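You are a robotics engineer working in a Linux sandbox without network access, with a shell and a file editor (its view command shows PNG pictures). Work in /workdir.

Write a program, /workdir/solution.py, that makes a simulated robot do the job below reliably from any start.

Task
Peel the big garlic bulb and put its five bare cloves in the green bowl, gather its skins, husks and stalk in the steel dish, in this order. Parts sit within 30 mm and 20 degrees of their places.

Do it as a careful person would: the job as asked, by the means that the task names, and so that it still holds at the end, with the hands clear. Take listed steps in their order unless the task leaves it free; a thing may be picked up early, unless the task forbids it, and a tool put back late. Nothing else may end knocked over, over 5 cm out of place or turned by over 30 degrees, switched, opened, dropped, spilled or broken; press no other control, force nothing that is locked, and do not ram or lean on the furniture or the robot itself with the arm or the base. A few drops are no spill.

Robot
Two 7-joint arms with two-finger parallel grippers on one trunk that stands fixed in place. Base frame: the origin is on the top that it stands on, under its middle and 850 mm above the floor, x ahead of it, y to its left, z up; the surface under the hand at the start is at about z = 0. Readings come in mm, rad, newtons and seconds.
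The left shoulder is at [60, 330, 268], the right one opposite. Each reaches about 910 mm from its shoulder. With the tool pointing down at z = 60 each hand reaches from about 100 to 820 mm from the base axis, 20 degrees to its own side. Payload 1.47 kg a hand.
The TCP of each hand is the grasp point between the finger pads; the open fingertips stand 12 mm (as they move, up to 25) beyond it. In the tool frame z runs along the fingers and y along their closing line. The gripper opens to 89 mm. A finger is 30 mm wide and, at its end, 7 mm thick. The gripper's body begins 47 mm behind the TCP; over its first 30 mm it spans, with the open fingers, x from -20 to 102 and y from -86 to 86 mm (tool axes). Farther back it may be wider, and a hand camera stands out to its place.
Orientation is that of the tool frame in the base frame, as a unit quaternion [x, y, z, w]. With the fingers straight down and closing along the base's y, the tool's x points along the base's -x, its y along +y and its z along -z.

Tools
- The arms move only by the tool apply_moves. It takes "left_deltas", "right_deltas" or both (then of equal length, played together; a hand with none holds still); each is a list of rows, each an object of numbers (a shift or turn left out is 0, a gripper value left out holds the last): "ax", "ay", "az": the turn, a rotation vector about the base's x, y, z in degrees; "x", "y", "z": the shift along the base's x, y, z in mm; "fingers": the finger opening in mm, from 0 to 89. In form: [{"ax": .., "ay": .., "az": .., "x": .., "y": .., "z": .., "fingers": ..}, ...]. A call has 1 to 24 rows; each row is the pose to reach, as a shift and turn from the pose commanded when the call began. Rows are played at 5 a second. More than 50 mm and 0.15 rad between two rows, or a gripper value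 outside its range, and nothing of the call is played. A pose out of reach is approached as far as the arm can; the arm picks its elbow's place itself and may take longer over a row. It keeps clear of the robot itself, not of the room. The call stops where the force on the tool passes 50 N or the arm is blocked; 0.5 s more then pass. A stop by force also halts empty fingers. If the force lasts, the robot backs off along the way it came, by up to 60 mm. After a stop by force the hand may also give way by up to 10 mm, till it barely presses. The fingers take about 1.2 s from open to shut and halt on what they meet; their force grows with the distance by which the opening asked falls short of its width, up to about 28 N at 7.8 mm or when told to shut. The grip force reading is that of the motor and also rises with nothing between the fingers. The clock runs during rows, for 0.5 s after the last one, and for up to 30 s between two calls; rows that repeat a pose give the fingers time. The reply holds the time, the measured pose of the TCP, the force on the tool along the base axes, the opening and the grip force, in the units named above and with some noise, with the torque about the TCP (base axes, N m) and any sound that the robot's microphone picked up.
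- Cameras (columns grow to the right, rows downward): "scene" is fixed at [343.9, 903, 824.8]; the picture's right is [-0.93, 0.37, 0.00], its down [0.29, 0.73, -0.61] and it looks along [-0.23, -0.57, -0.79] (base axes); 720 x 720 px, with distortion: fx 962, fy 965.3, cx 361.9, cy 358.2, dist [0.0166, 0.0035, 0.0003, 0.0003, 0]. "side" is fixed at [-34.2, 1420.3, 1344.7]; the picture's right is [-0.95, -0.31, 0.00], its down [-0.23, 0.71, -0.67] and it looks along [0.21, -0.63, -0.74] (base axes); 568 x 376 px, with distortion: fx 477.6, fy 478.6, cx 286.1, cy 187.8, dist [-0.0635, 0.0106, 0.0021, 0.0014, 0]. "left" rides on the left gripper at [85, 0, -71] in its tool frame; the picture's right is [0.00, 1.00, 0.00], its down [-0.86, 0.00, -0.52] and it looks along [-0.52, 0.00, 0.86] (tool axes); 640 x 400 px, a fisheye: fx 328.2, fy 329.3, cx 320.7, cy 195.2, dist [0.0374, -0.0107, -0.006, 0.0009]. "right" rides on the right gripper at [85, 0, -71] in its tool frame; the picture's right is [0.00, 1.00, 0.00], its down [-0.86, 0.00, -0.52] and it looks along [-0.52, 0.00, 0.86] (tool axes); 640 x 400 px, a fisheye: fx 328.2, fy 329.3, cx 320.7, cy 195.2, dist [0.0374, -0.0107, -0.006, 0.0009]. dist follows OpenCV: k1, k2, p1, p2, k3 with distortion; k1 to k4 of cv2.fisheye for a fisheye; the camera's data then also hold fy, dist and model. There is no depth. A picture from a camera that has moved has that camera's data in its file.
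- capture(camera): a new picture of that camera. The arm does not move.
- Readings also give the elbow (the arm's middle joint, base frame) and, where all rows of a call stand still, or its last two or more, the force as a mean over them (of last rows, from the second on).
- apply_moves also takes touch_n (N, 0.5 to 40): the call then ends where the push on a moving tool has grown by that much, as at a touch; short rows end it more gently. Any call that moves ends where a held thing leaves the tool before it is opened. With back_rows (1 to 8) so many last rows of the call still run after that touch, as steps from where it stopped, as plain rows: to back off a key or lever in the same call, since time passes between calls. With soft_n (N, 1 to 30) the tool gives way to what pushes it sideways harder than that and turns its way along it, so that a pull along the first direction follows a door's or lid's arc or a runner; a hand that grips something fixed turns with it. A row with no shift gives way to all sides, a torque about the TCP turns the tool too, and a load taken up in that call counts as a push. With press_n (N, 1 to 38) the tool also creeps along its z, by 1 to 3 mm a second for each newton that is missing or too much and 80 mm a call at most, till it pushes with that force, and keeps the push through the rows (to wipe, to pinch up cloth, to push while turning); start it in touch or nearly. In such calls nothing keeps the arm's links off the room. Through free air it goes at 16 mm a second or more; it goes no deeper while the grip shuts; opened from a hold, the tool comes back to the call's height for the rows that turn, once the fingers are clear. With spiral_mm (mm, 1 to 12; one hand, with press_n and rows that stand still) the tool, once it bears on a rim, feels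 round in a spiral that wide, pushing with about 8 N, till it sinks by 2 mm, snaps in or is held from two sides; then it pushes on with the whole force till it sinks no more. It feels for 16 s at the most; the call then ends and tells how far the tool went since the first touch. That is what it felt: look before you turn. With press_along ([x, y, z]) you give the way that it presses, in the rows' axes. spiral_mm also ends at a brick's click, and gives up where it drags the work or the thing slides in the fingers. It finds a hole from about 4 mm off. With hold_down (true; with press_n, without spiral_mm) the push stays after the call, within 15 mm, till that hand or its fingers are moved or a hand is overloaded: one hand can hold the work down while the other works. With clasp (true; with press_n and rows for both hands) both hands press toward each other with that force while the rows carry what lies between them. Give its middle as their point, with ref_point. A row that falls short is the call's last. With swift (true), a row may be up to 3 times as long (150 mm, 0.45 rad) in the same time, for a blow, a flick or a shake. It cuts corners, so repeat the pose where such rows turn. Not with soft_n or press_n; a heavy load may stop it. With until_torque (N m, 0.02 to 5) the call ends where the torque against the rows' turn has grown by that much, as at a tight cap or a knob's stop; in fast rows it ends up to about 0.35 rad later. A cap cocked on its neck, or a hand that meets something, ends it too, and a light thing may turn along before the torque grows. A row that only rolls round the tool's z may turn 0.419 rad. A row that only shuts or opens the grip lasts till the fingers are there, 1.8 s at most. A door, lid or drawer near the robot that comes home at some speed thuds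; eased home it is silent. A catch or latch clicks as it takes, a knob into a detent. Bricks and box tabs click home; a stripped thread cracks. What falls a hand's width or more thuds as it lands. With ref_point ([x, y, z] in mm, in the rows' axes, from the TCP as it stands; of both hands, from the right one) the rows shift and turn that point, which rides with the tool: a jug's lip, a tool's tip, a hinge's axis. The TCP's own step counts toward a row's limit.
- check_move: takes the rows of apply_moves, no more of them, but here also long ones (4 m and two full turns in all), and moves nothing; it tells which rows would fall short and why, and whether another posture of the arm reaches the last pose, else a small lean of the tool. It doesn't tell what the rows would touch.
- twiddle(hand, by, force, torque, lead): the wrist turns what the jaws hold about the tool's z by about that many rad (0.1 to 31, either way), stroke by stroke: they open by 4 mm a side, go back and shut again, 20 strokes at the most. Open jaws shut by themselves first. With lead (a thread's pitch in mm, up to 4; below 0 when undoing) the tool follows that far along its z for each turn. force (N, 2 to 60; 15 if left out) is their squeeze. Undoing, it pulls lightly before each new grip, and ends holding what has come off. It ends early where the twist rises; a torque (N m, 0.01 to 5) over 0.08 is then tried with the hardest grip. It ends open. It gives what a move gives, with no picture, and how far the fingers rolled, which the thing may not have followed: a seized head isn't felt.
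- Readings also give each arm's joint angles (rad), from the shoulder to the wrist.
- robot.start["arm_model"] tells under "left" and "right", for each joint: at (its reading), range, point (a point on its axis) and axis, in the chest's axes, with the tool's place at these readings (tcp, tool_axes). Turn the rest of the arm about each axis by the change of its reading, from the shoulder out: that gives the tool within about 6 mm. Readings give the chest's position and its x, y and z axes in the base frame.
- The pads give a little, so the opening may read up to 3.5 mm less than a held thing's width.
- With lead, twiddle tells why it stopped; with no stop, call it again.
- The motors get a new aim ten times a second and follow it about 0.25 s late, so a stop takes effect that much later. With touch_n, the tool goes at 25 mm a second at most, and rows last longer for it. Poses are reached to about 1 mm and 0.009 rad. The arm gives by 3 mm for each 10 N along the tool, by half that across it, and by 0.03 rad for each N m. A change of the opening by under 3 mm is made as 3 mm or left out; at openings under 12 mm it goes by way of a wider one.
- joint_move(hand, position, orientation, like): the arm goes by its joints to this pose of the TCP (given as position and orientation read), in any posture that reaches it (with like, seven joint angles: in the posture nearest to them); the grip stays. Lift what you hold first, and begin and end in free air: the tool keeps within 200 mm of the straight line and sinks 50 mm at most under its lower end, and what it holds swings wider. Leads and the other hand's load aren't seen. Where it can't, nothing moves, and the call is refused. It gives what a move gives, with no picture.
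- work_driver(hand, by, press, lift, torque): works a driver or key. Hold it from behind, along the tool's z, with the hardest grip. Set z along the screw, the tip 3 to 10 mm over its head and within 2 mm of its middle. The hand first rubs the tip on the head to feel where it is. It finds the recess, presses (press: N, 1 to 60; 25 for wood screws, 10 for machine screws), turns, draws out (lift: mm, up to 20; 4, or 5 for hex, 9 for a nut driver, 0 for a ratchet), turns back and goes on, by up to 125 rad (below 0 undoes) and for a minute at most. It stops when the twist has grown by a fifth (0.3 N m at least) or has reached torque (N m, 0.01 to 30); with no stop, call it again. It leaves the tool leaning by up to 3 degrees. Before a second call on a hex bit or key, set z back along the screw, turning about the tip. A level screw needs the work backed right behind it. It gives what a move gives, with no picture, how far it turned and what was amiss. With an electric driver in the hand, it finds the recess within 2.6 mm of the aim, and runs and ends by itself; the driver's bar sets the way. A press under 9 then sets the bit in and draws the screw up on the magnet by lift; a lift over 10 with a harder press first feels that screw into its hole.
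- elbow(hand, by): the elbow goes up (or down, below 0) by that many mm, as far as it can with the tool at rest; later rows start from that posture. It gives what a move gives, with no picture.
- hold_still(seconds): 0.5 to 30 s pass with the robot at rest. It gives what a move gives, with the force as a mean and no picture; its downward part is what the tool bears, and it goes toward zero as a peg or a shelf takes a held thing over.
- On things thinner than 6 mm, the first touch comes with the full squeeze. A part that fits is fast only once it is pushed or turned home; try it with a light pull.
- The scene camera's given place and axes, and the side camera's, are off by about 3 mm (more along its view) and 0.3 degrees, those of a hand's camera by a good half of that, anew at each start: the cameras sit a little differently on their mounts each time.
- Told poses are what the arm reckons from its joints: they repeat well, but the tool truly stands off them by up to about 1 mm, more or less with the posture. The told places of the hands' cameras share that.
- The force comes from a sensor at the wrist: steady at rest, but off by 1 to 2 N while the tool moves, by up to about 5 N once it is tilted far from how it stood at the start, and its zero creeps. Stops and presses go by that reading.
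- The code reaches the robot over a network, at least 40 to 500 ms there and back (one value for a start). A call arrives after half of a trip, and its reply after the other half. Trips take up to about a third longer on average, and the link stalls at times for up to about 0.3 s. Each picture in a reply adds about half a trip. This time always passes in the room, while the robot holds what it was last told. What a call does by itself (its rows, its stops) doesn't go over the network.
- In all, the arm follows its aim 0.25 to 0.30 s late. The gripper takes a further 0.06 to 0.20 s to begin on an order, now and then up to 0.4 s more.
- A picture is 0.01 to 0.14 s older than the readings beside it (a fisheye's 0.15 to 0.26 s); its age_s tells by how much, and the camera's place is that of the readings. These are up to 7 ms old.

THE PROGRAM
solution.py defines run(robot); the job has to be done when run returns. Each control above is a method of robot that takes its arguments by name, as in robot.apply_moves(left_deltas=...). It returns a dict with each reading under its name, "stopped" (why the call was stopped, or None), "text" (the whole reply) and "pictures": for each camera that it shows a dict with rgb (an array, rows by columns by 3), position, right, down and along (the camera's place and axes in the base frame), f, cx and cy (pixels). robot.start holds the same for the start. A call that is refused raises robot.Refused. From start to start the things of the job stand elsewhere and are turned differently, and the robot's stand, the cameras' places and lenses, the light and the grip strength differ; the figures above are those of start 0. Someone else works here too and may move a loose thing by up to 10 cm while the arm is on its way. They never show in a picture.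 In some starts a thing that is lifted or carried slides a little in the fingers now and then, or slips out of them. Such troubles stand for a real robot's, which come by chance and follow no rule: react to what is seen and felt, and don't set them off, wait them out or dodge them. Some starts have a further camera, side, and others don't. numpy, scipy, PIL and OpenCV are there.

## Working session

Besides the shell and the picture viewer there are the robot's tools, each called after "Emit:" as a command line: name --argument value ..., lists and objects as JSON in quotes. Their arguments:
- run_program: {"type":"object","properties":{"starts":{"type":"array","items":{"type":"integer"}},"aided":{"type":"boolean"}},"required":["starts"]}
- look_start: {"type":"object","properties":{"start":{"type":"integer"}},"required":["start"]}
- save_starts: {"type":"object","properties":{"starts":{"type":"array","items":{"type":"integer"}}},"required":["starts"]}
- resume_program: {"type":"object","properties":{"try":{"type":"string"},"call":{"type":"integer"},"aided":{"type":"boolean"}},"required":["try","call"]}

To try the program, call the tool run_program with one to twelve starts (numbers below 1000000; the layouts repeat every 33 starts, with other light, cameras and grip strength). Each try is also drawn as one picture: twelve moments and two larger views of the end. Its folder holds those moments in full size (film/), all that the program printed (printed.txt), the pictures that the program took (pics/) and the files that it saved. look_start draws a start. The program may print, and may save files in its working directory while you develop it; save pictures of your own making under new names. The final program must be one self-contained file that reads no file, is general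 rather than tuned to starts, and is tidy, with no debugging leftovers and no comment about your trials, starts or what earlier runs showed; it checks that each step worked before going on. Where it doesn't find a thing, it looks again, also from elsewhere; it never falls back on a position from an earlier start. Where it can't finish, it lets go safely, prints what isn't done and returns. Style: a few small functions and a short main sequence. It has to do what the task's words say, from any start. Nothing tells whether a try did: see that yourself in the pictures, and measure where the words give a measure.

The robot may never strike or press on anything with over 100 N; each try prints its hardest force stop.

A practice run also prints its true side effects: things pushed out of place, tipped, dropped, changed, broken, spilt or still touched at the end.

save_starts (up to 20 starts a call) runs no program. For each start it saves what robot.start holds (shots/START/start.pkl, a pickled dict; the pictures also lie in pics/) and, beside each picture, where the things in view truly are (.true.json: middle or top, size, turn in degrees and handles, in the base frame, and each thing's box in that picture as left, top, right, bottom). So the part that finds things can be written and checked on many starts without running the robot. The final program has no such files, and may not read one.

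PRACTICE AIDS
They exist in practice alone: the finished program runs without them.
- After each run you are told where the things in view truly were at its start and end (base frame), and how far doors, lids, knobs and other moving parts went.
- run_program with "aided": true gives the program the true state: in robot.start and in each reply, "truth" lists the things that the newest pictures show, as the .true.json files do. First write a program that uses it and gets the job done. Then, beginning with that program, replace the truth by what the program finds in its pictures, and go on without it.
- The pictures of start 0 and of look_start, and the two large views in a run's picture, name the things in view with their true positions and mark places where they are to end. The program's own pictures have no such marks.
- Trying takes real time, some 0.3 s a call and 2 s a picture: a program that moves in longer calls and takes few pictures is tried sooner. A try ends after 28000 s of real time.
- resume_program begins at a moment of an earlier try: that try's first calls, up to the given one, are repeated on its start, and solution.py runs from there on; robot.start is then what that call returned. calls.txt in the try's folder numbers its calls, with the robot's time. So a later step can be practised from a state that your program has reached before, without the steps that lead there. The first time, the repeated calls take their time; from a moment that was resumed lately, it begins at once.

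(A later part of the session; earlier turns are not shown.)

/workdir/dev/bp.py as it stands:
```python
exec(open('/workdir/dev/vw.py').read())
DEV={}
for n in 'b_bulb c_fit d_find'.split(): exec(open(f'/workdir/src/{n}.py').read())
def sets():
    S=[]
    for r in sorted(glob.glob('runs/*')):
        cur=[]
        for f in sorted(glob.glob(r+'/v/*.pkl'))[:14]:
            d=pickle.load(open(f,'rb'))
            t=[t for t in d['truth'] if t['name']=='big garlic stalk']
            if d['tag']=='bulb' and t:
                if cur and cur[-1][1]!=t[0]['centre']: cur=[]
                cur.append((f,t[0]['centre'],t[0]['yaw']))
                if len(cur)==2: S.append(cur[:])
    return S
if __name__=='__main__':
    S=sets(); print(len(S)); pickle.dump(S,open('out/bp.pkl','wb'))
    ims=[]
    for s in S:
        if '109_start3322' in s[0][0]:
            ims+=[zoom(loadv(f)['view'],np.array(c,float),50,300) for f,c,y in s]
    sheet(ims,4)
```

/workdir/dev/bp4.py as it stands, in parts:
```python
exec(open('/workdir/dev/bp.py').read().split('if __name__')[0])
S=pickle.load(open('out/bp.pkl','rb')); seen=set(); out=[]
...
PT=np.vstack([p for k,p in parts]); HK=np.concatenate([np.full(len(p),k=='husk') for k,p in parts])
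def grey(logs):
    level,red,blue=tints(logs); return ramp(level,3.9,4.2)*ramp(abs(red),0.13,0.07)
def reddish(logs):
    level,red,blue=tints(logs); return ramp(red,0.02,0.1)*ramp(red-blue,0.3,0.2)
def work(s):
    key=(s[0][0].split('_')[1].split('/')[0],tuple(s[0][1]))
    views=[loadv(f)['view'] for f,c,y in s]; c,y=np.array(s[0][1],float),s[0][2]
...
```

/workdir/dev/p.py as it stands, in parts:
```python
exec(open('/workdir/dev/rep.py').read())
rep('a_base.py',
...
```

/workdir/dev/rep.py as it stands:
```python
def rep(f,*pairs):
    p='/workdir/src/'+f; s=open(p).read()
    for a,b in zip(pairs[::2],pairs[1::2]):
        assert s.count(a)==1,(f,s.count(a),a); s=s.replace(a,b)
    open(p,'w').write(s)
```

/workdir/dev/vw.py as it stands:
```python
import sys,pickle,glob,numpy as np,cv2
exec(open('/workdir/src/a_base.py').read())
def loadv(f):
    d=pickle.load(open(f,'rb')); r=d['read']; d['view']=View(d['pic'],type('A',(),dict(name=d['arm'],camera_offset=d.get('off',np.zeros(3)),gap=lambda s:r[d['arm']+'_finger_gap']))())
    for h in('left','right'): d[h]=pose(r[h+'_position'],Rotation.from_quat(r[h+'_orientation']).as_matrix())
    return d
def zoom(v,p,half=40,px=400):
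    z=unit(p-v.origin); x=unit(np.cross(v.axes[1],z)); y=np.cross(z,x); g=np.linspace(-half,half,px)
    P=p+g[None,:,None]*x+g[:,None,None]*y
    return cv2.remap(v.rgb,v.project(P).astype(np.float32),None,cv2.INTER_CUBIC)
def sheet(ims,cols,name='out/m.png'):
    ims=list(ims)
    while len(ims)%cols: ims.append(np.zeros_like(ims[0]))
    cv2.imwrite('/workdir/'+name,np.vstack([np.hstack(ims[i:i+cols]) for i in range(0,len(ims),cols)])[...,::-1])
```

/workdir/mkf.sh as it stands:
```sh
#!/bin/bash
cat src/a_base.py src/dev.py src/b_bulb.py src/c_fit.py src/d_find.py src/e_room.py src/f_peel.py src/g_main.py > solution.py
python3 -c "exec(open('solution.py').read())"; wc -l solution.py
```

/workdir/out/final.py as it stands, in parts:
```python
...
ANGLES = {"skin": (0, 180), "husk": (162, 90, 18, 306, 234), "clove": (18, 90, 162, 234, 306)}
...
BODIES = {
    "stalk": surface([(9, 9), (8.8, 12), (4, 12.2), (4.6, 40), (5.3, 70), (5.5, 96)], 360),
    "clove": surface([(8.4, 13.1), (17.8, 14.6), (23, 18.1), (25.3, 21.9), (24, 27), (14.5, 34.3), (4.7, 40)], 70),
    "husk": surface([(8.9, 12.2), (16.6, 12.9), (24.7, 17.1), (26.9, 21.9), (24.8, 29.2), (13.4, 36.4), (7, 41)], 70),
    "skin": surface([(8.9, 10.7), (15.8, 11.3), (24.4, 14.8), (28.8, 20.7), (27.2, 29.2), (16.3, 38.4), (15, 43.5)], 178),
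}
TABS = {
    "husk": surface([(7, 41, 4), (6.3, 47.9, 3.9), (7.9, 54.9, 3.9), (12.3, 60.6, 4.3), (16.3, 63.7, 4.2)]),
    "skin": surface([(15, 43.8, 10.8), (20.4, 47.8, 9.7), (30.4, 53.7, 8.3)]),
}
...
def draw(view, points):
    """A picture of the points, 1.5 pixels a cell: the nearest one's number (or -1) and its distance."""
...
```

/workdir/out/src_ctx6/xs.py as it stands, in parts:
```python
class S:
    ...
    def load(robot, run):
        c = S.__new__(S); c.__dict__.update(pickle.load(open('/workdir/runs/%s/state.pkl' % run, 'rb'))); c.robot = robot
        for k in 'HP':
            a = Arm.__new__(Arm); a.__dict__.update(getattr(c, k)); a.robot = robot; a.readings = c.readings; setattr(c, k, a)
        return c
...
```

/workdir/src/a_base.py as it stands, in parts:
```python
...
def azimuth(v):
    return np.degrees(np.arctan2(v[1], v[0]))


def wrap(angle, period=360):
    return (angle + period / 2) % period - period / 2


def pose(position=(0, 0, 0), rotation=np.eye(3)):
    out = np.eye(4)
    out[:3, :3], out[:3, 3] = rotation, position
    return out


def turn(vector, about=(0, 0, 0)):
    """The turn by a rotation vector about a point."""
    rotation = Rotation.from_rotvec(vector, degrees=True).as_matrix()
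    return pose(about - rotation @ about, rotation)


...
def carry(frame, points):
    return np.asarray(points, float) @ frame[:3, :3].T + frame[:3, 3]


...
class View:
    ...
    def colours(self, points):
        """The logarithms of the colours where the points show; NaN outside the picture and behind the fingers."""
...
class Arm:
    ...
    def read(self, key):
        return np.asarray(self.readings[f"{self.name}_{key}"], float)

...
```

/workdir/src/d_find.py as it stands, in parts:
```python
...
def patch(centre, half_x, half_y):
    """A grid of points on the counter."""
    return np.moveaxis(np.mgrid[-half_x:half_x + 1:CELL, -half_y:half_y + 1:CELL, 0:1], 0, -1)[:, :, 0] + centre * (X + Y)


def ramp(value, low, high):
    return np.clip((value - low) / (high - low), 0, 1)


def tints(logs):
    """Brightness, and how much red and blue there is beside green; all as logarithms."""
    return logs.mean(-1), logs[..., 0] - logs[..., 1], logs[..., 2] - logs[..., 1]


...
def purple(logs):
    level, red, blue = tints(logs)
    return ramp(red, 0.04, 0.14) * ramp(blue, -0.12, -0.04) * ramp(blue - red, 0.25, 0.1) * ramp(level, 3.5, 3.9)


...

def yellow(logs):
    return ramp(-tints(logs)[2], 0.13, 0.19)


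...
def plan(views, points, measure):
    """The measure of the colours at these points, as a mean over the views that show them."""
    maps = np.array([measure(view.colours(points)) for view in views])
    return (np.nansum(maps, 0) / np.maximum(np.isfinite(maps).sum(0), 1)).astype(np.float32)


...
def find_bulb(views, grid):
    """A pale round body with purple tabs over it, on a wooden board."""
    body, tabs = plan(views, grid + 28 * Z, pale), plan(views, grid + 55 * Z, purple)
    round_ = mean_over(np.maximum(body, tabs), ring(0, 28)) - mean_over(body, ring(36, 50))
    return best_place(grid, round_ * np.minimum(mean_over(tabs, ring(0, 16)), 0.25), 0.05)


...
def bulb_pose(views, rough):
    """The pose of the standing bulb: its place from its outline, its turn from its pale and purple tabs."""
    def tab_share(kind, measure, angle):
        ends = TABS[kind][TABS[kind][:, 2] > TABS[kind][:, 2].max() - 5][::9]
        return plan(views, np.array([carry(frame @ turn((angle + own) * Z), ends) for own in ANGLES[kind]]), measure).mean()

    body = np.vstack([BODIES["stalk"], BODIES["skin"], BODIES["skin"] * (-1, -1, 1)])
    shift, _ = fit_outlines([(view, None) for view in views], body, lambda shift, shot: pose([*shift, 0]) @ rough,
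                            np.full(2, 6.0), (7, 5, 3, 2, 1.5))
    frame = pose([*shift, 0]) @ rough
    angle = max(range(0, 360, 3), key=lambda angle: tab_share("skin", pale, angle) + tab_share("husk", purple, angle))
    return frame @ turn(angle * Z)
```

```bash
cd /workdir && cat src/e_room.py src/g_main.py
```

```text
# ---------------------------------------------------------------- the counter and the room on it

FINDERS = {"bulb": find_bulb, "bowl": find_bowl, "dish": find_dish}
COUNTS = {"clove": 5, "skin": 2, "husk": 5, "stalk": 1}
VESSELS = {"clove": "bowl", "skin": "dish", "husk": "dish", "stalk": "dish"}
RADII = {"clove": 20, "skin": 33, "husk": 25, "stalk": 44, "bulb": 32}
VANTAGES = ([(350, 400, 330), (350, 130, 330)], [(290, 560, 380), (370, 260, 400)], [(220, 620, 300), (330, 60, 280)])
WHOLE = patch(np.array([260, 0, 0]), 330, 760)


def block(low, high):
    return np.mgrid[tuple(slice(a, b, 1j * ((b - a) // 10 + 2)) for a, b in zip(low, high))].reshape(3, -1).T


def hand_points(opening):
    """Points that fill the fingers, the gripper's body and its camera, in the tool's frame."""
    half, tip = opening / 2, tip_reach(opening)
    finger = np.vstack([block((-15, half, tip - 11), (15, half + 7, tip)), block((-15, half, -22), (15, half + 14, tip - 11)),
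                        block((-15, half, -47), (15, half + 45, -22))])
    return np.vstack([finger, finger * (1, -1, 1), block((-22, -52, -125), (22, 52, -47)),
                      block((-56, -30, -122), (-32, 30, -85)), block((22, -22, -102), (108, 22, -68))])


def disc(centre, radius):
    return patch(centre, radius, radius)[ring(0, radius)]


def apart(a, b):
    return np.linalg.norm((a - b)[..., :2], axis=-1)


def views_over(arm, place):
    """Look at a place from above, from one side after another or from as near to that as the arm gets.
    Yields the views so far, from the second on."""
    views = []
    for side in (60, -60, -150, 150):
        with suppress(GiveUp):
            arm.travel(aloft(arm.over(place * (X + Y), side) @ pose(-175 * Z)))
        views.append(arm.look())
        if len(views) > 1:
            yield views


class Counter:
    """What stands and lies on the counter."""

    def __init__(self, arms):
        self.arms = arms
        self.poses, self.boards, self.loose, self.foreign = {}, [], [], []
        self.wood = np.zeros((0, 3))
        self.gathered = dict.fromkeys(VESSELS, 0)

    def place(self, name):
        return self.poses[name][:3, 3]

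    def free_arm(self, place, toward=None):
        """The arm nearest to a place, with the other one out of its way. Where both reach it well, the one
        nearest to where the thing is to go."""
        shared = toward is not None and all(NEAR < arm.distance(place) < FAR for arm in self.arms)
        arm, other = sorted(self.arms, key=lambda arm: arm.distance(toward if shared else place))
        other.park()
        return arm

    def survey(self, vantages):
        views = []
        for arm in sorted(self.arms, key=lambda arm: -arm.side * arm.aim[1, 3]):
            arm.park()
        for arm in self.arms:
            for x, y, z in vantages:
                arm.travel(downward([x, y * arm.side, z], 0) @ turn(5 * Y))
                views.append(arm.look())
            arm.park()
        return views

    def search(self, *names):
        """Find these things anywhere, from other vantages if need be. Returns the views that showed them."""
        DEV['tag'] = 'survey'  #DEV
        for vantages in VANTAGES:
            views = self.survey(vantages)
            found = {name: FINDERS[name](views, WHOLE) for name in names}
            log('search', {k: None if v is None else np.round(v[:2, 3]).tolist() for k, v in found.items()})  #DEV
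            if all(frame is not None for frame in found.values()):
                self.poses.update(found)
                return views
        raise GiveUp("the " + " and the ".join(name for name in names if found[name] is None) + " can't be seen")

    def locate(self, arm, name):
        """Find a thing again from right above, following it if it has been moved. Returns the views."""
        for _ in range(4):
            DEV['tag'] = name  #DEV
            last = self.place(name)
            for views in views_over(arm, last):
                found = FINDERS[name](views, patch(last, 240, 240))
                dev_found(name, found, last)  #DEV
                if found is not None:
                    self.poses[name] = found
                    break
            else:
                self.search(name)
            if found is not None and apart(found[:3, 3], last) < 25:
                return views
        raise GiveUp(f"the {name} doesn't stay in one place")

    def outside(self, name, points):
        """How far points lie outside the rim of the bowl or the dish."""
        if name == "bowl":
            return apart(points, self.place(name)) - BOWL_RADIUS
        return dish_distance(carry(np.linalg.inv(self.poses[name]), points))

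    def spots(self, kind, arm, toward, usable=lambda spot: True):
        """Places where that arm can put such a thing down: the roomy ones first, and of those the nearest to a point."""
        spots = np.array([(x, y, 0.0) for y in range(-480, 481, 10) for x in range(160, 401, 10)])
        spots = spots[np.argsort(apart(spots, np.array(toward)))]
        vessel = self.place(VESSELS.get(kind, "bulb"))
        fetcher = min(self.arms, key=lambda other: other.distance(vessel))
        reach = [apart(spots, other.base) > NEAR + 30 for other in self.arms]
        reach += [apart(spots, other.base) < FAR - 20 for other in (arm, fetcher)]
        spots = np.array(list(filter(usable, spots[np.all(reach, axis=0)])))
        room = [self.outside(name, spots) - 22 for name in ("bowl", "dish")]
        room += [apart(spots, board) - BOARD_RADIUS for board in self.boards]
        room += [apart(spots, piece.place) - RADII[piece.kind] for piece in self.loose + self.foreign]
        room = np.minimum(np.min(room, axis=0) - RADII[kind], 18)
        return spots[np.argsort(-room, kind="stable")][:max((room > 0).sum(), 50)]

    def clearest(self, choices, target=None):
        """Of (points, answer) pairs, the first answer whose points keep well clear of everything, else the best.
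        A piece to be gripped is no obstacle, nor is the board that it may lie on."""
        rims = {name: patch(self.place(name), 130, 130) for name in ("bowl", "dish")}
        things = [(rims[name][abs(self.outside(name, rims[name])) < 1], height)
                  for name, height in (("bowl", BOWL_HEIGHT), ("dish", DISH_HEIGHT))]
        things += [(disc(board, BOARD_RADIUS), BOARD_HEIGHT) for board in self.boards if target is None]
        things += [(piece.points, 28) for piece in self.loose + self.foreign if piece is not target]
        tree = spatial.cKDTree(np.vstack([points + z * Z for points, height in things for z in range(height, 0, -10)]))
        best = -np.inf, None
        for points, answer in choices:
            low = points[points[:, 2] < 90]
            gap = min(tree.query(low, distance_upper_bound=20)[0].min(initial=20),
                      (FRONT + 135 - points[:, 0].max()) / 2, *(apart(points, arm.base).min() - 80 for arm in self.arms))
            best = max(best, (gap, answer), key=lambda pair: pair[0])
            if gap > 10:
                break
        DEV['gap'] = best[0]  #DEV
        if best[1] is None:
            raise GiveUp("there is no room within reach")
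        return best[1]

    def note(self, kind, place, origin=None):
        """A piece has left the fingers over that place."""
        if self.outside(VESSELS[kind], place) < -15:
            self.gathered[kind] += 1
        else:
            self.loose.append(Piece(kind, place * (X + Y), disc(place, RADII[kind] // 2 * 2), origin))

    def missing(self, kind):
        return max(COUNTS[kind] - self.gathered[kind], 0)

    def knows(self, piece):
        return any(other.kind == piece.kind and apart(other.place, piece.place) < 25 for other in self.loose)

    def strays(self, views, grid):
        """The pieces that the views show outside the vessels and that were not there at the start."""
        return [piece for piece in find_pieces(views, grid)
                if 0 < piece.place[0] < 480 and min(self.outside(name, piece.place) for name in ("bowl", "dish")) > 0
                and min(arm.distance(piece.place) for arm in self.arms) > 80 and apart(piece.place, 0) > 130
                and all(apart(piece.place, other.place) > 30 for other in self.foreign)]

    def look_for(self, arm, wanted):
        """Look closely where a piece should lie and note what lies about. Returns it, if it is there."""
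        DEV['tag'] = 'piece'  #DEV
        grid = patch(wanted.place, 140, 140)
        for views in views_over(arm, wanted.place):
            seen = self.strays(views, grid)
            if any(piece.kind == wanted.kind and apart(piece.place, wanted.place) < 30 for piece in seen):
                break
        dev_pieces(wanted, seen)  #DEV
        self.wood = grid[ndimage.binary_opening(plan(views, grid + BOARD_HEIGHT * Z, wooden) > 0.4, ring(0, 6))]
        self.loose = [piece for piece in self.loose if apart(piece.place, wanted.place) > 30]
        found = None
        for piece in sorted(seen, key=lambda piece: apart(piece.place, wanted.place)):
            if found is None and piece.kind == wanted.kind and apart(piece.place, wanted.place) < 30:
                found = whole_skin(views, piece.place) if piece.kind == "skin" else piece
                self.loose.append(found)
            elif not self.knows(piece):
                self.loose.append(piece)
        return found

    def take_stock(self, vantages):
        """Survey the counter, and look closely at whatever lies there unaccounted for."""
        DEV['tag'] = 'stock'  #DEV
        views = self.survey(vantages)
        for name in ("bowl", "dish"):
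            found = FINDERS[name](views, patch(self.place(name), 240, 240))
            if found is None or apart(found[:3, 3], self.place(name)) > 25:
                log('   stock: vessel', name, None if found is None else found[:2, 3])  #DEV
                self.locate(self.free_arm(self.place(name)), name)
        for piece in self.strays(views, WHOLE):
            near = abs(piece.place[1]) < 480 or min(self.outside(name, piece.place) for name in ("bowl", "dish")) < 80
            if near and not self.knows(piece):
                self.look_for(self.free_arm(piece.place), piece)
        log('stock', [(p.kind, np.round(p.place[:2]).tolist()) for p in self.loose], self.gathered)  #DEV


# ---------------------------------------------------------------- gathering

DISH_SPOTS = [(-45, 0, 0), (45, 0, 0), (0, -35, 0), (0, 35, 0), (-50, 35, 0), (50, -35, 0), (50, 35, 0), (-10, -10, 0)]


def choose_grasp(counter, arm, piece, failed):
    """The opening and the pose to grip a lying piece from above: where it is narrowest, the fingertips just over
    the counter or the board, and not closing along a direction that has just failed."""
    def grasp(side):
        closing = arm.bearing(piece.place) + side + 90
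        spread = (piece.points - piece.place) @ heading(closing)
        opening = min(np.ptp(spread) + 20, 89)
        goal = arm.over(piece.place + heading(closing) * (spread.min() + spread.max()) / 2, side)
        hand = carry(goal, np.vstack([hand_points(opening), hand_points(18)]))
        on_board = (apart(hand[hand[:, 2] < BOARD_HEIGHT, None], counter.wood) < 5).any()
        lift = 1.5 + BOARD_HEIGHT * on_board - hand[:, 2].min()
        tried = any(abs(wrap(closing - angle, 180)) < 20 for angle in failed[-2:])
        return (tried, lift / 4 + spread.std()), opening, pose(lift * Z) @ goal

    grasps = sorted(map(grasp, range(-150, 151, 15)), key=lambda grasp: grasp[0])[:8]
    return counter.clearest(((carry(goal, hand_points(opening)), (opening, goal)) for _, opening, goal in grasps), piece)


def pick_up(arm, opening, goal):
    arm.grip(opening)
    arm.travel(pose(35 * Z) @ goal)
    landed = arm.line(goal, step=5, touch_n=3) or arm.aim[2, 3] < goal[2, 3] + 10
    DEV['t'] = 'pick %s %s open %.0f clear %.0f z %.1f' % (DEV['kind'], arm.name, opening, DEV['gap'], arm.measured()[2, 3])  #DEV
    if landed and arm.grip(0) > 3 and arm.shift(20 * Z, step=8, rest=1) and arm.holds():
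        log(DEV['t'], 'gap', arm.gap())  #DEV
        arm.shift(40 * Z)
        return True
    log(DEV['t'], 'FAILED gap', arm.gap(), heard())  #DEV
    arm.grip(opening)
    arm.shift(40 * Z)
    return False


def release(arm, goal):
    """Let the held piece down to that pose and go up again. Returns where it left the fingers, or None if it clings."""
    arm.travel(pose(35 * Z) @ goal)
    if arm.holds():
        arm.line(goal, step=5, touch_n=2)
    place = arm.read("position") if arm.holds() else arm.lost_at
    log('   put', arm.holds(), DEV['gap'], arm.measured()[:3, 3], arm.readings['clock'])  #DEV
    arm.grip(arm.gap() + 14)
    arm.shift(60 * Z)
    return place if arm.grip(0) < 3 else None


def put_in(counter, arm, kind):
    """Release the held piece in its vessel, just above what is already there."""
    vessel = VESSELS[kind]
    counter.locate(arm, vessel)
    number = sum(counter.gathered[other] for other in VESSELS if VESSELS[other] == vessel)
    spot = np.array(DISH_SPOTS[number % len(DISH_SPOTS)]) if vessel == "dish" else 12 * heading(144 * number)
    points = np.vstack([hand_points(arm.gap() + 14), block((-RADII[kind] - 12, -10, 0), (RADII[kind] + 12, 10, 22))])
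    goals = (arm.over(carry(counter.poses[vessel], share * spot + 45 * Z), side)
             for share in (1, 0.6, 0) for side in (0, 30, -30, 60, -60, 90, -90, 130, -130))
    return release(arm, counter.clearest((carry(goal, points), goal) for goal in goals))


def put_down(counter, arm, kind):
    """Release the held piece on a free spot of the counter."""
    goals = (arm.over(spot + 4 * Z, side) for spot in counter.spots(kind, arm, arm.read("position")) for side in (0, 90, -90))
    return release(arm, counter.clearest((carry(goal, hand_points(arm.gap() + 14)), goal) for goal in goals))


def wipe_off(counter, arm, kind):
    """Rub a piece that clings to a finger off on the counter. Returns where."""
    for tilt in (35, -35, 35, -35):
        spots = counter.spots(kind, arm, arm.read("position"))
        goals = (arm.over(spot + 9 * Z, side) @ turn(tilt * Y, 25 * Z) for spot in spots for side in (0, 90, -90))
        goal = counter.clearest((carry(goal, hand_points(89)), goal) for goal in goals if arm.reaches(goal))
        arm.grip(45)
        arm.travel(pose(35 * Z) @ goal)
        arm.line(goal, step=5, touch_n=8)
        for stroke in (20, -40):
            arm.shift(stroke * goal[:3, 1], step=8)
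        arm.shift(60 * Z)
        log('   wipe', tilt, heard())  #DEV
        if arm.grip(0) < 3:
            return carry(goal, 25 * Z)
    raise GiveUp(f"a {kind} clings to a finger")


def fetch(counter, wanted):
    """Take a piece from the counter to its vessel, or to where the other arm can do that."""
    kind, vessel = wanted.kind, counter.place(VESSELS[wanted.kind])
    arm = counter.free_arm(wanted.place, vessel)
    piece = counter.look_for(arm, wanted)
    if piece is None:
        return
    DEV['kind'] = kind  #DEV
    opening, goal = choose_grasp(counter, arm, piece, wanted.failed)
    counter.loose = [other for other in counter.loose if other is not piece]
    if pick_up(arm, opening, goal):
        place = (put_in if arm.distance(vessel) < FAR else put_down)(counter, arm, kind)
        counter.note(kind, wipe_off(counter, arm, kind) if place is None else place)
    else:
        counter.loose.append(piece._replace(failed=(*wanted.failed, azimuth(goal[:3, 1]))))


def gather(counter, kinds):
    """Fetch all pieces of these kinds, till a survey shows none left. Missing ones are sought from other vantages."""
    def lying():
        return [piece for piece in counter.loose
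                if piece.kind in kinds and len(piece.failed) < (12 if counter.missing(piece.kind) else 2)]

    for vantages in VANTAGES:
        for _ in range(20):
            if lying():
                fetch(counter, min(lying(), key=lambda piece: (piece.kind != "clove", len(piece.failed))))
        counter.take_stock(vantages)
        if not lying() and not any(counter.missing(kind) for kind in kinds):
            return


def let_go(counter, arm):
    """Set down whatever the hand holds, and get it out of the way."""
    with suppress(GiveUp):
        if arm.holds():
            spot = counter.spots("bulb", arm, arm.read("position"))[0]
            arm.travel(arm.over(spot + 120 * Z))
            arm.line(arm.over(spot + 3 * Z), step=5, touch_n=2)
            arm.grip(arm.gap() + 20)
        arm.park()


def run(robot):
    readings = dict(robot.start)
    counter = Counter([Arm(robot, name, readings) for name in ("left", "right")])
    try:
        views = counter.search("bulb", "bowl", "dish")
        counter.foreign = [piece for piece in counter.strays(views, WHOLE) if apart(piece.place, counter.place("bulb")) > 60]
        log('foreign', [(p.kind, np.round(p.place[:2]).tolist()) for p in counter.foreign])  #DEV
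        bulb = take_bulb(counter)
        bulb.regrip(103)
        bulb.calibrate()
        strip(bulb, "skin", pull_off)
        strip(bulb, "husk", pull_off)
        bulb.regrip(82)
        bulb.sight(0, PINCHES["skin"])
        strip(bulb, "clove", press_off)
        lay_stalk(bulb)
        gather(counter, ["clove"])
        gather(counter, ["clove", "skin", "husk", "stalk"])
        log('DONE', readings['clock'], 'elbow', DEV['elbow'])  #DEV
    except GiveUp as reason:
        log('GIVEUP', reason, readings['clock'])  #DEV
        print(f"Not done: {reason}.")
        for arm in sorted(counter.arms, key=Arm.holds):
            let_go(counter, arm)
    for kind in filter(counter.missing, COUNTS):
        print(f"Not known to be in the {VESSELS[kind]}: {counter.missing(kind)} {kind}(s).")
```

```bash
cd /workdir && cat src/f_peel.py; cat dev/fl.sh dev/rep.py; nproc
```

```text
# ---------------------------------------------------------------- peeling

Tab = namedtuple("Tab", "radius height slope width opening lay_height")
PINCHES = {"skin": Tab(25.5, 49, 25, 19, 29, 48), "husk": Tab(11.3, 59, 0, 9, 15, 30)}


def tab_pose(tab):
    """The fingertips at a tab that stands toward the bulb's x, pointing inward, the camera at the root's side."""
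    z = -(np.cos(np.radians(tab.slope)) * X + np.sin(np.radians(tab.slope)) * Z)
    return pose([tab.radius, 0, tab.height] - z * tip_reach(tab.width), np.column_stack([np.cross(z, Y), -Y, z]))


class Bulb:
    """The bulb in the holder's fingers, and the pieces left on it."""

    def __init__(self, counter, holder, standing):
        self.counter, self.holder = counter, holder
        self.puller, = (arm for arm in counter.arms if arm is not holder)
        self.hold = np.linalg.inv(holder.measured()) @ standing
        self.mismatch, self.felt = np.zeros(3), np.zeros(3)
        self.aside = (400, 2000 * self.puller.side, 0)
        self.left = {kind: list(angles) for kind, angles in ANGLES.items()}
        places = [np.array([350.0, y, 112]) for y in sorted(range(-100, 101, 20), key=abs)]
        place = max(places, key=lambda p: min(counter.outside("bowl", p), counter.outside("dish", p), 90))
        self.work = pose(place) @ turn(-30 * holder.side * X) @ pose(-26 * Z) @ turn(-90 * holder.side * Z)

    def frame(self):
        if not self.holder.holds():
            raise GiveUp("the bulb has slipped out of the fingers")
        return pose(self.mismatch + self.felt) @ self.holder.measured() @ self.hold

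    def tug(self):
        """The force between the two hands."""
        return (self.puller.read("contact_force") - self.holder.read("contact_force")) / 2

    def stand(self, taker):
        """Stand the bulb on the counter on that arm's side, and loosen the fingers. Returns its pose."""
        hand, lean = self.holder, np.linalg.inv(self.hold)
        self.puller.park()
        spots = self.counter.spots("bulb", hand, (350, 120 * taker.side, 0), lambda spot: taker.distance(spot) < FAR)
        stands = (pose(spot - ROOT * Z) @ turn((hand.bearing(spot) - azimuth(lean[:3, 0])) * Z) @ lean for spot in spots)
        goal = self.counter.clearest((carry(goal, hand_points(20)), goal) for goal in stands if hand.reaches(goal))
        hand.travel(pose(16 * Z) @ goal)
        hand.line(pose(-6 * Z) @ goal, step=3, touch_n=2)
        standing = self.frame()
        log('regrip', hand.readings['clock'], standing[:3, 3], DEV['gap'])  #DEV
        standing[2, 3] = -ROOT
        hand.grip(18)
        return standing

    def regrip(self, height):
        """Take the stalk anew, straight from above and that far up."""
        hand, standing = self.holder, self.stand(self.holder)
        hand.line(downward(carry(standing, height * Z), azimuth(hand.aim[:3, 0])), step=8, rest=1)
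        hand.grip(0)
        self.hold = np.linalg.inv(hand.measured()) @ standing
        self.hold[1, 3] = 0
        hand.shift(60 * Z, step=15)

    def face(self, angle, toward):
        """Roll the bulb till that side of it faces that way."""
        axes = self.holder.aim[:3, :3]
        self.holder.roll(wrap(azimuth(toward @ axes) - azimuth(self.frame()[:3, :3] @ heading(angle) @ axes)))

    def present(self, angle, tab):
        """Hold that side of the bulb before the puller, which stands ready for such a tab."""
        ready = tab_pose(tab) @ pose(-45 * Z)
        posts = {self.holder: downward(self.hold[2, 3] * Z, 90 * self.holder.side), self.puller: ready}
        for arm in sorted(posts, key=lambda arm: arm.aim[2, 3]):
            away = np.linalg.inv(self.work @ posts[arm]) @ arm.aim
            if np.linalg.norm(away[:3, 3]) > (8 if arm is self.holder else 45) or away[2, 2] < 0.88:
                arm.travel(self.work @ posts[arm])
        self.face(angle, self.work[:3, 0])
        self.puller.line(self.frame() @ turn(angle * Z) @ ready, rest=1)

    def shot(self, arm):
        DEV['extra'] = dict(hold=self.hold, left={k: list(v) for k, v in self.left.items()}, holder=self.holder.name, mismatch=self.mismatch.copy())  #DEV
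        return arm.look(), self.holder.measured()

    def fit(self, shots, doubts):
        """Correct the bulb's pose in the fingers; with more doubts also the cameras' places and the arms' mismatch."""
        def parts(unknowns):
            shift, vector, *offsets = np.r_[unknowns, np.zeros(15 - len(unknowns))].reshape(5, 3)
            return self.hold @ pose(shift) @ turn(vector, 87 * Z), *offsets

        def place(unknowns, shot):
            (view, hand), (hold, own, other, mismatch) = shot, parts(unknowns)
            error = -own @ view.axes if view.arm is self.holder else self.mismatch + mismatch - other @ view.axes
            return pose(error) @ hand @ hold

        unknowns, quality = fit_outlines(shots, bulb_points(self.left), place, np.array(doubts, float))
        log('   fit', unknowns, quality)  #DEV
        self.hold, own, other, mismatch = parts(unknowns)
        self.holder.camera_offset += own
        self.puller.camera_offset += other
        self.mismatch += mismatch
        return quality

    def calibrate(self):
        DEV['tag'] = 'cal'  #DEV
        shots = []
        for angle, roll in ((0, -60), (90, 0), (180, 60), (270, 0)):
            self.present(angle + 20, PINCHES["skin"])
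            self.puller.line(self.puller.aim @ turn(roll * Z))
            shots += [self.shot(arm) for arm in (self.puller, self.holder)[:1 if roll else 2]]
        self.fit(shots, [2, 2, 2, 3, 3, 6] + [2.5] * 6 + [0.7] * 3)

    def sight(self, angle, tab):
        """Present that side, and see how the bulb sits in the fingers now."""
        self.present(angle, tab)
        self.fit([self.shot(arm) for arm in (self.puller, self.holder)], [1.5, 1.5, 1.5, 3, 3, 3])

    def bears(self, kind, angle):
        """Look whether a piece is still on: a skin hides the purple, a husk shows it, a clove stands out in cream."""
        def shows(measure, radius, aside=0):
            self.present(angle + aside, PINCHES["skin"])
            belly = carry(self.frame() @ turn(angle * Z), np.mgrid[radius - 3:radius + 4, -6:7:2, 20:28].reshape(3, -1).T)
            share = plan([self.shot(self.puller)[0]], belly[None], measure).mean()
            DEV['shares'] = DEV.get('shares', []) + [(angle, round(float(share), 2))]  #DEV
            return share > 0.3

        DEV['tag'] = 'bears-%s-%d' % (kind, angle)  #DEV
        if kind == "clove":
            return all(shows(cream, 18, aside) for aside in (80, -80, -30, 30))
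        return shows(purple, 24) == (kind == "husk")


def take_bulb(counter):
    """Pick the bulb up by its stalk. The hand at the dish's side is to be free for the peel: if only that one
    reaches the bulb, it stands it before the other."""
    holder, level = max(counter.arms, key=lambda arm: arm.distance(counter.place("dish"))), 0
    counter.boards.append(counter.place("bulb"))
    for _ in range(6):
        hand = counter.free_arm(counter.place("bulb"), holder.base)
        hand.grip(36)
        standing = bulb_pose(counter.locate(hand, "bulb"), pose(level * Z) @ counter.poses["bulb"])
        dev_bulb(standing)  #DEV
        if not level:
            counter.boards.append(standing[:3, 3])
        goal = hand.over(carry(standing, 78 * Z))
        hand.travel(pose(35 * Z) @ goal)
        if hand.line(goal, step=5, rest=1, touch_n=4) and 6 < hand.grip(0) < 14:
            bulb = Bulb(counter, hand, standing)
            if hand.shift(60 * Z, step=15) and hand.holds():
                if hand is holder:
                    return bulb
                counter.poses["bulb"], level = bulb.stand(holder), -ROOT
        hand.grip(36)
    raise GiveUp("the bulb's stalk can't be gripped")


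def follows(bulb, outward, zero):
    """Whether the pinched piece comes along. The pull is kept too weak to break a clove off."""
    for distance in (0.5, 0.35, 0.35, 0.35, 0.35, 0.5, 0.6, 0.8):
        bulb.puller.shift(distance * outward, rest=1)
        DEV['t'] += ' %.1f' % ((zero - bulb.tug()) @ outward)  #DEV
        if (zero - bulb.tug()) @ outward > 0.7:
            return False
    return True


def clamp(bulb, angle):
    """Squeeze a husk's shoulder and the root together: that seats a husk or a clove that is half loose."""
    hand, ready = bulb.puller, bulb.puller.aim
    hand.grip(46)
    bulb.holder.shift(60 * Z)
    frame = bulb.frame() @ turn(angle * Z)
    goal = frame @ pose([5.5, 0, 24.5]) @ turn(-68 * Y) @ pose(-tip_reach(31) * Z) @ turn(90 * hand.side * Z)
    hand.line(goal @ pose(-45 * Z))
    hand.line(goal, step=8, rest=1)
    zero = bulb.tug()  #DEV
    hand.grip(0)
    hand.shift(0 * Z, rest=3)
    DEV['t'] += ' CLAMP g%.1f %s %s' % (hand.gap(), np.round((bulb.tug() - zero) @ frame[:3, :3], 1), heard())  #DEV
    DEV['tag'] = 'clamp'; hand.look()  #DEV
    hand.grip(46)
    hand.line(goal @ pose(-45 * Z), step=15)
    hand.line(ready)
    bulb.holder.shift(-60 * Z)
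    DEV['t'] += ' o' + heard()  #DEV


def came_along(bulb, angle, frame):
    """Whether a clove sits in the husk that has been drawn out; the holder's camera looks into it."""
    inside = carry(pose(45 * frame[:3, 0]) @ frame, np.mgrid[12:19, -3:4:2, 19:29].reshape(3, -1).T)
    camera = azimuth(np.linalg.inv(bulb.hold)[:3, 0])
    bulb.face(camera - 115 * np.sign(wrap(camera - angle)), frame[:3, 0])
    DEV['tag'] = 'inside'; DEV['extra'] = inside  #DEV
    view = bulb.holder.look()
    DEV['t'] += ' cream %.2f purple %.2f' % (plan([view], inside[None], cream).mean(), plan([view], inside[None], purple).mean())  #DEV
    return plan([view], inside[None], cream).mean() > 0.06


def put_back(bulb, angle):
    """Set a husk with its clove back on the root."""
    hand, tab = bulb.puller, PINCHES["husk"]
    bulb.face(angle, bulb.work[:3, 0])
    frame = bulb.frame() @ turn(angle * Z)
    zero = bulb.tug()  #DEV
    for place in ([8, 0, 3], [0, 0, 3], [0, 0, -3], [0, 0, 1]):
        hand.line(frame @ pose(place) @ tab_pose(tab), step=8 if place[0] else 2, rest=1)
        DEV['t'] += ' %s%s' % (np.round((bulb.tug() - zero) @ frame[:3, :3], 1), heard())  #DEV
    reseat(bulb, "husk", angle)


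def pinch_off(bulb, tab, frame, aside):
    """Pinch a tab off centre, which jolts its piece loose, and draw that out. False if it hasn't come free;
    if it hasn't even popped, the sideways force has told where the tab truly stands."""
    hand, here = bulb.puller, frame @ pose(aside * Y) @ tab_pose(tab)
    hand.grip(tab.opening)
    hand.line(here, step=8, rest=2)
    zero, hand.sounds = bulb.tug(), ""
    hand.grip(0)
    sideways, popped = (bulb.tug() - zero) @ frame[:3, 1], "pop" in hand.sounds
    DEV['t'] += ' | g%.1f%s v%.1f' % (hand.gap(), heard(), sideways)  #DEV
    if hand.holds() and not follows(bulb, frame[:3, 0], zero):
        DEV['t'] += heard()  #DEV
        hand.line(here)
        if not popped:
            bulb.felt += 0.8 * np.clip(sideways + 0.3 * aside, -1, 1) * frame[:3, 1]
        DEV['t'] += ' f%.1f' % bulb.felt[0]  #DEV
        return False
    hand.line(frame @ pose(45 * X) @ tab_pose(tab), step=15)
    return True


def reseat(bulb, kind, angle):
    """Let go of a piece that has not come free and press it home, so that the next pinch can jolt it again."""
    hand, tab, frame = bulb.puller, PINCHES[kind], bulb.frame() @ turn(angle * Z)
    if kind == "skin":
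        hand.line(frame @ pose(-3.5 * Z) @ tab_pose(tab), rest=1)
        hand.line(frame @ tab_pose(tab))
    DEV['t'] += ' B' + heard()  #DEV
    hand.grip(tab.opening)
    DEV['t'] += ' o' + heard()  #DEV
    hand.line(frame @ tab_pose(tab) @ pose(-45 * Z), step=15)
    if kind == "husk":
        clamp(bulb, angle)


def lay_down(bulb, kind):
    """Lay a piece that hangs by its tab on the counter, hollow side down."""
    hand, counter, tab = bulb.puller, bulb.counter, PINCHES[kind]
    middle = carry(np.linalg.inv(tab_pose(tab)), 35 * Z)
    if not hand.holds():
        counter.note(kind, hand.lost_at)
        return

    def lay(spot, side):
        goal = downward(spot + tab.lay_height * Z, hand.bearing(spot) + side) @ turn(tab.slope * Y)
        return spot, pose((spot - carry(goal, middle)) * (X + Y)) @ goal

    points = hand_points(tab.opening + 8)
    lays = (lay(spot, side) for spot in counter.spots(kind, hand, bulb.aside) for side in (0, 50, -50, 100, -100))
    spot, goal = counter.clearest((carry(goal, points), (spot, goal)) for spot, goal in lays if hand.reaches(goal))
    if hand.side * (spot[1] - bulb.work[1, 3]) < 260:
        bulb.holder.park()
    hand.travel(pose(16 * Z) @ goal)
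    if hand.holds():
        hand.line(pose(-8 * Z) @ goal, step=4, touch_n=1.5)
    log('   lay', kind, spot[:2], DEV['gap'], hand.holds(), hand.aim[2, 3], hand.readings['clock'])  #DEV
    counter.note(kind, spot if hand.holds() else hand.lost_at)
    hand.grip(tab.opening + 8)
    hand.shift(60 * Z)


def pull_off(bulb, kind, angle):
    """Take a skin or a husk off by its tab, and lay it down."""
    tab, hand = PINCHES[kind], bulb.puller
    for aside in (1.5, -1.5, 1.5, -1.5):
        DEV['tag'] = 'aim-%s-%d' % (kind, angle); DEV['t'] = ''  #DEV
        bulb.sight(angle, tab)
        frame = bulb.frame() @ turn(angle * Z)
        if not pinch_off(bulb, tab, frame, aside):
            reseat(bulb, kind, angle)
        elif hand.holds() and kind == "husk" and came_along(bulb, angle, frame):
            put_back(bulb, angle)
        else:
            log(kind, angle, DEV['t'], hand.holds(), heard(), dev_state(bulb))  #DEV
            bulb.left[kind].remove(angle)
            lay_down(bulb, kind)
            return
        log(kind, angle, DEV['t'], 'AGAIN', heard(), dev_state(bulb))  #DEV


def tip_down(bulb, kind, angle, contact, beyond=0):
    """Tilt the bulb with that side down, and lower it till the contact point meets the counter at a free spot.
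    Returns the spot, where the piece will lie."""
    hand, counter = bulb.holder, bulb.counter
    lean, contact = turn(-52 * hand.side * X), carry(turn(angle * Z), contact)
    lying = lean @ turn((90 * hand.side - angle) * Z)
    lying = pose(-carry(lying, contact) - beyond * hand.side * Y) @ lying
    grasp = lying @ np.linalg.inv(bulb.hold)
    points = np.vstack([carry(grasp, hand_points(30)), carry(lying, bulb_points(bulb.left)[::40])])
    spots = counter.spots(kind, hand, bulb.aside, lambda spot: hand.reaches(pose(spot) @ grasp))
    spot = counter.clearest((points + spot, spot) for spot in spots)
    bulb.puller.park()
    hand.travel(aloft(pose(spot + grasp[:3, 3]) @ lean @ downward(0 * Z, 0)))
    bulb.face(angle, hand.side * lean[:3, 1])
    hand.shift(spot - beyond * hand.side * Y + 8 * Z - carry(bulb.frame(), contact), step=25, rest=1)
    hand.sounds = ""
    hand.shift(-11.5 * Z, step=2, touch_n=1.5)
    DEV['t'] = '%s %d at %s gap %.0f touch %.1f' % (kind, angle, spot[:2], DEV['gap'], carry(bulb.frame(), contact)[2])  #DEV
    return spot


def press_off(bulb, kind, angle):
    """Press a clove against the counter till it snaps off the root, and lift the bulb away from it."""
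    hand = bulb.holder
    spot = tip_down(bulb, kind, angle, (24, 0, 19.5))
    hand.shift(0 * Z, rest=2)
    zero, pushes = hand.read("contact_force")[2], [0]
    while "pop" not in hand.sounds and max(pushes) - 2 < pushes[-1] < 10 and len(pushes) < 7:
        hand.shift(carry(turn(-25 * hand.side * X), -1.3 * Z), rest=1)
        pushes.append(hand.read("contact_force")[2] - zero)
        DEV['t'] += ' %.1f%s' % (pushes[-1], hand.sounds)  #DEV
    hand.shift(carry(turn(-52 * hand.side * X), [0, -25 * hand.side, -3]), step=4)
    bulb.left[kind].remove(angle)
    bulb.counter.note(kind, spot, angle)
    hand.shift(60 * Z)
    log(DEV['t'], heard(), hand.readings['clock'])  #DEV


def strip(bulb, kind, take_off):
    """Take all pieces of a kind off, and see that they are gone."""
    for _ in range(4):
        for angle in list(bulb.left[kind]):
            take_off(bulb, kind, angle)
        DEV['shares'] = []; DEV['tag'] = 'sight'  #DEV
        bulb.sight(0, PINCHES["skin"])
        bulb.left[kind] = [angle for angle in ANGLES[kind] if bulb.bears(kind, angle)]
        log('inspect', kind, DEV['shares'], bulb.left[kind])  #DEV
        bulb.counter.loose = [piece for piece in bulb.counter.loose if piece.origin not in bulb.left[kind]]
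        if not bulb.left[kind]:
            return
    raise GiveUp(f"a {kind} doesn't come off")


def lay_stalk(bulb):
    hand = bulb.holder
    spot = tip_down(bulb, "stalk", azimuth(-np.linalg.inv(bulb.hold)[:3, 0]), (9, 0, 9), beyond=44)
    log(DEV['t'])  #DEV
    hand.grip(30)
    bulb.counter.note("stalk", spot)
    hand.shift(-50 * hand.aim[:3, 2], step=15)


#!/bin/bash
# short log of full runs: only what is unusual
for d in runs/$1*; do echo == $d; grep -v "fit\|^regrip\|^search\|^bulb\|^foreign \[\]" $d/log.txt | sed -e 's/  */ /g' -e 's/ -\?0\.[0-6]\( -\?0\.[0-6]\)\{7\}/ free/' | grep -v "^ put True [12][0-9]\|^ lay.* [12][0-9][.0-9]* True\|^pick.*clear [12][0-9] z 2[5-7].. gap\|^ look [0-9]* \([a-z]*\) \[[^]]*\] \1 \[[^]]*\] \[[^]]*\] ( *\1 [0-9]*)$\|free.* True up s. h. c.$\|^inspect.*\[\]$\|^clove.*gap [12][0-9] .*pop <pop> [0-9.]*$" | sed -e 's/CLAMP g[0-9.]* \[[^]]*\]/CL/' -e 's/ up s. h. c.//' -e 's/\.0\b//g' | cut -c1-${2:-170}; done
def rep(f,*pairs):
    p='/workdir/src/'+f; s=open(p).read()
    for a,b in zip(pairs[::2],pairs[1::2]):
        assert s.count(a)==1,(f,s.count(a),a); s=s.replace(a,b)
    open(p,'w').write(s)
2
```

```bash
cd /workdir && python3 - <<'E'
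exec(open('/workdir/dev/rep.py').read())
rep('d_find.py','''    """The pose of the standing bulb: its place from its outline, its turn from its pale and purple tabs."""
    def tab_share(kind, measure, angle):
        ends = TABS[kind][TABS[kind][:, 2] > TABS[kind][:, 2].max() - 5][::9]
        return plan(views, np.array([carry(frame @ turn((angle + own) * Z), ends) for own in ANGLES[kind]]), measure).mean()

''','''    """The pose of the standing bulb: its place from its outline, its turn from where it shows grey and purple."""
    def likeness(view, angle):
        placed = carry(frame @ turn(angle * Z), points)
        shown = draw(view, placed)[0]
        shown = shown[shown >= 0]
        logs = view.colours(placed[None, shown])[0]
        return np.nansum(np.where(shown < len(husks), purple(logs), grey(logs)) - 0.5)

    husks, skins = (np.vstack([carry(turn(angle * Z), shapes[kind][::2]) for angle in ANGLES[kind] for shapes in (BODIES, TABS)])
                    for kind in ("husk", "skin"))
    points = np.vstack([husks, skins, BODIES["stalk"]])
''','''    angle = max(range(0, 360, 3), key=lambda angle: tab_share("skin", pale, angle) + tab_share("husk", purple, angle))
''','''    angle = max(range(0, 360, 3), key=lambda angle: sum(likeness(view, angle) for view in views))
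''','''def yellow(logs):''','''def grey(logs):
    level, red, blue = tints(logs)
    return ramp(level, 3.9, 4.2) * ramp(abs(red), 0.13, 0.07)


def yellow(logs):''')
E
cat > dev/bp6.py <<'E'
exec(open('/workdir/dev/bp.py').read().split('if __name__')[0])
import time
S=pickle.load(open('out/bp.pkl','rb'))
U={(s[0][0].split('_')[1].split('/')[0],tuple(s[0][1])):s for s in S}
def work(s):
    t=time.time()
    views=[loadv(f)['view'] for f,c,y in s]; c,y=np.array(s[0][1],float),s[0][2]
    found=find_bulb(views,patch(c,60,60)); rough=pose((c[2]-52)*Z)@found
    T=bulb_pose(views,rough)
    return round(float(wrap(azimuth(T[:3,0])-y))),round(float(np.linalg.norm(T[:2,3]-c[:2])),1),round(time.time()-t,1)
from multiprocessing import Pool
print(Pool(2).map(work,list(U.values())))
E
time python3 dev/bp6.py; ./mkf.sh
```

```text
[(6, 1.0, 4.6), (-1, 0.2, 4.6), (0, 1.9, 5.3), (0, 2.2, 5.6), (-2, 1.9, 6.3), (2, 2.0, 4.7), (-5, 1.2, 5.7), (-2, 1.9, 6.0), (3, 1.7, 7.1), (1, 1.5, 6.2), (0, 0.3, 6.1), (1, 1.7, 6.1), (1, 2.7, 5.3), (-2, 0.6, 5.2), (-2, 0.8, 4.9), (0, 2.1, 5.7), (0, 2.5, 6.1), (-1, 3.9, 5.6), (1, 0.9, 5.7), (-3, 0.5, 5.1), (-2, 1.5, 5.3), (0, 1.0, 5.4), (-5, 1.0, 4.9), (0, 0.3, 5.6), (-2, 1.2, 4.8), (1, 2.4, 5.8), (3, 0.6, 3.9), (0, 5.0, 4.6), (1, 1.7, 4.2), (0, 2.6, 4.3), (0, 4.1, 5.2), (-3, 1.1, 5.0), (1, 3.0, 5.8), (-4, 0.3, 5.3), (0, 2.0, 6.3), (1, 2.7, 5.1), (0, 0.8, 5.7)]
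1314 solution.py
real	1m48.530s
user	2m58.149s
sys	0m19.904s
```

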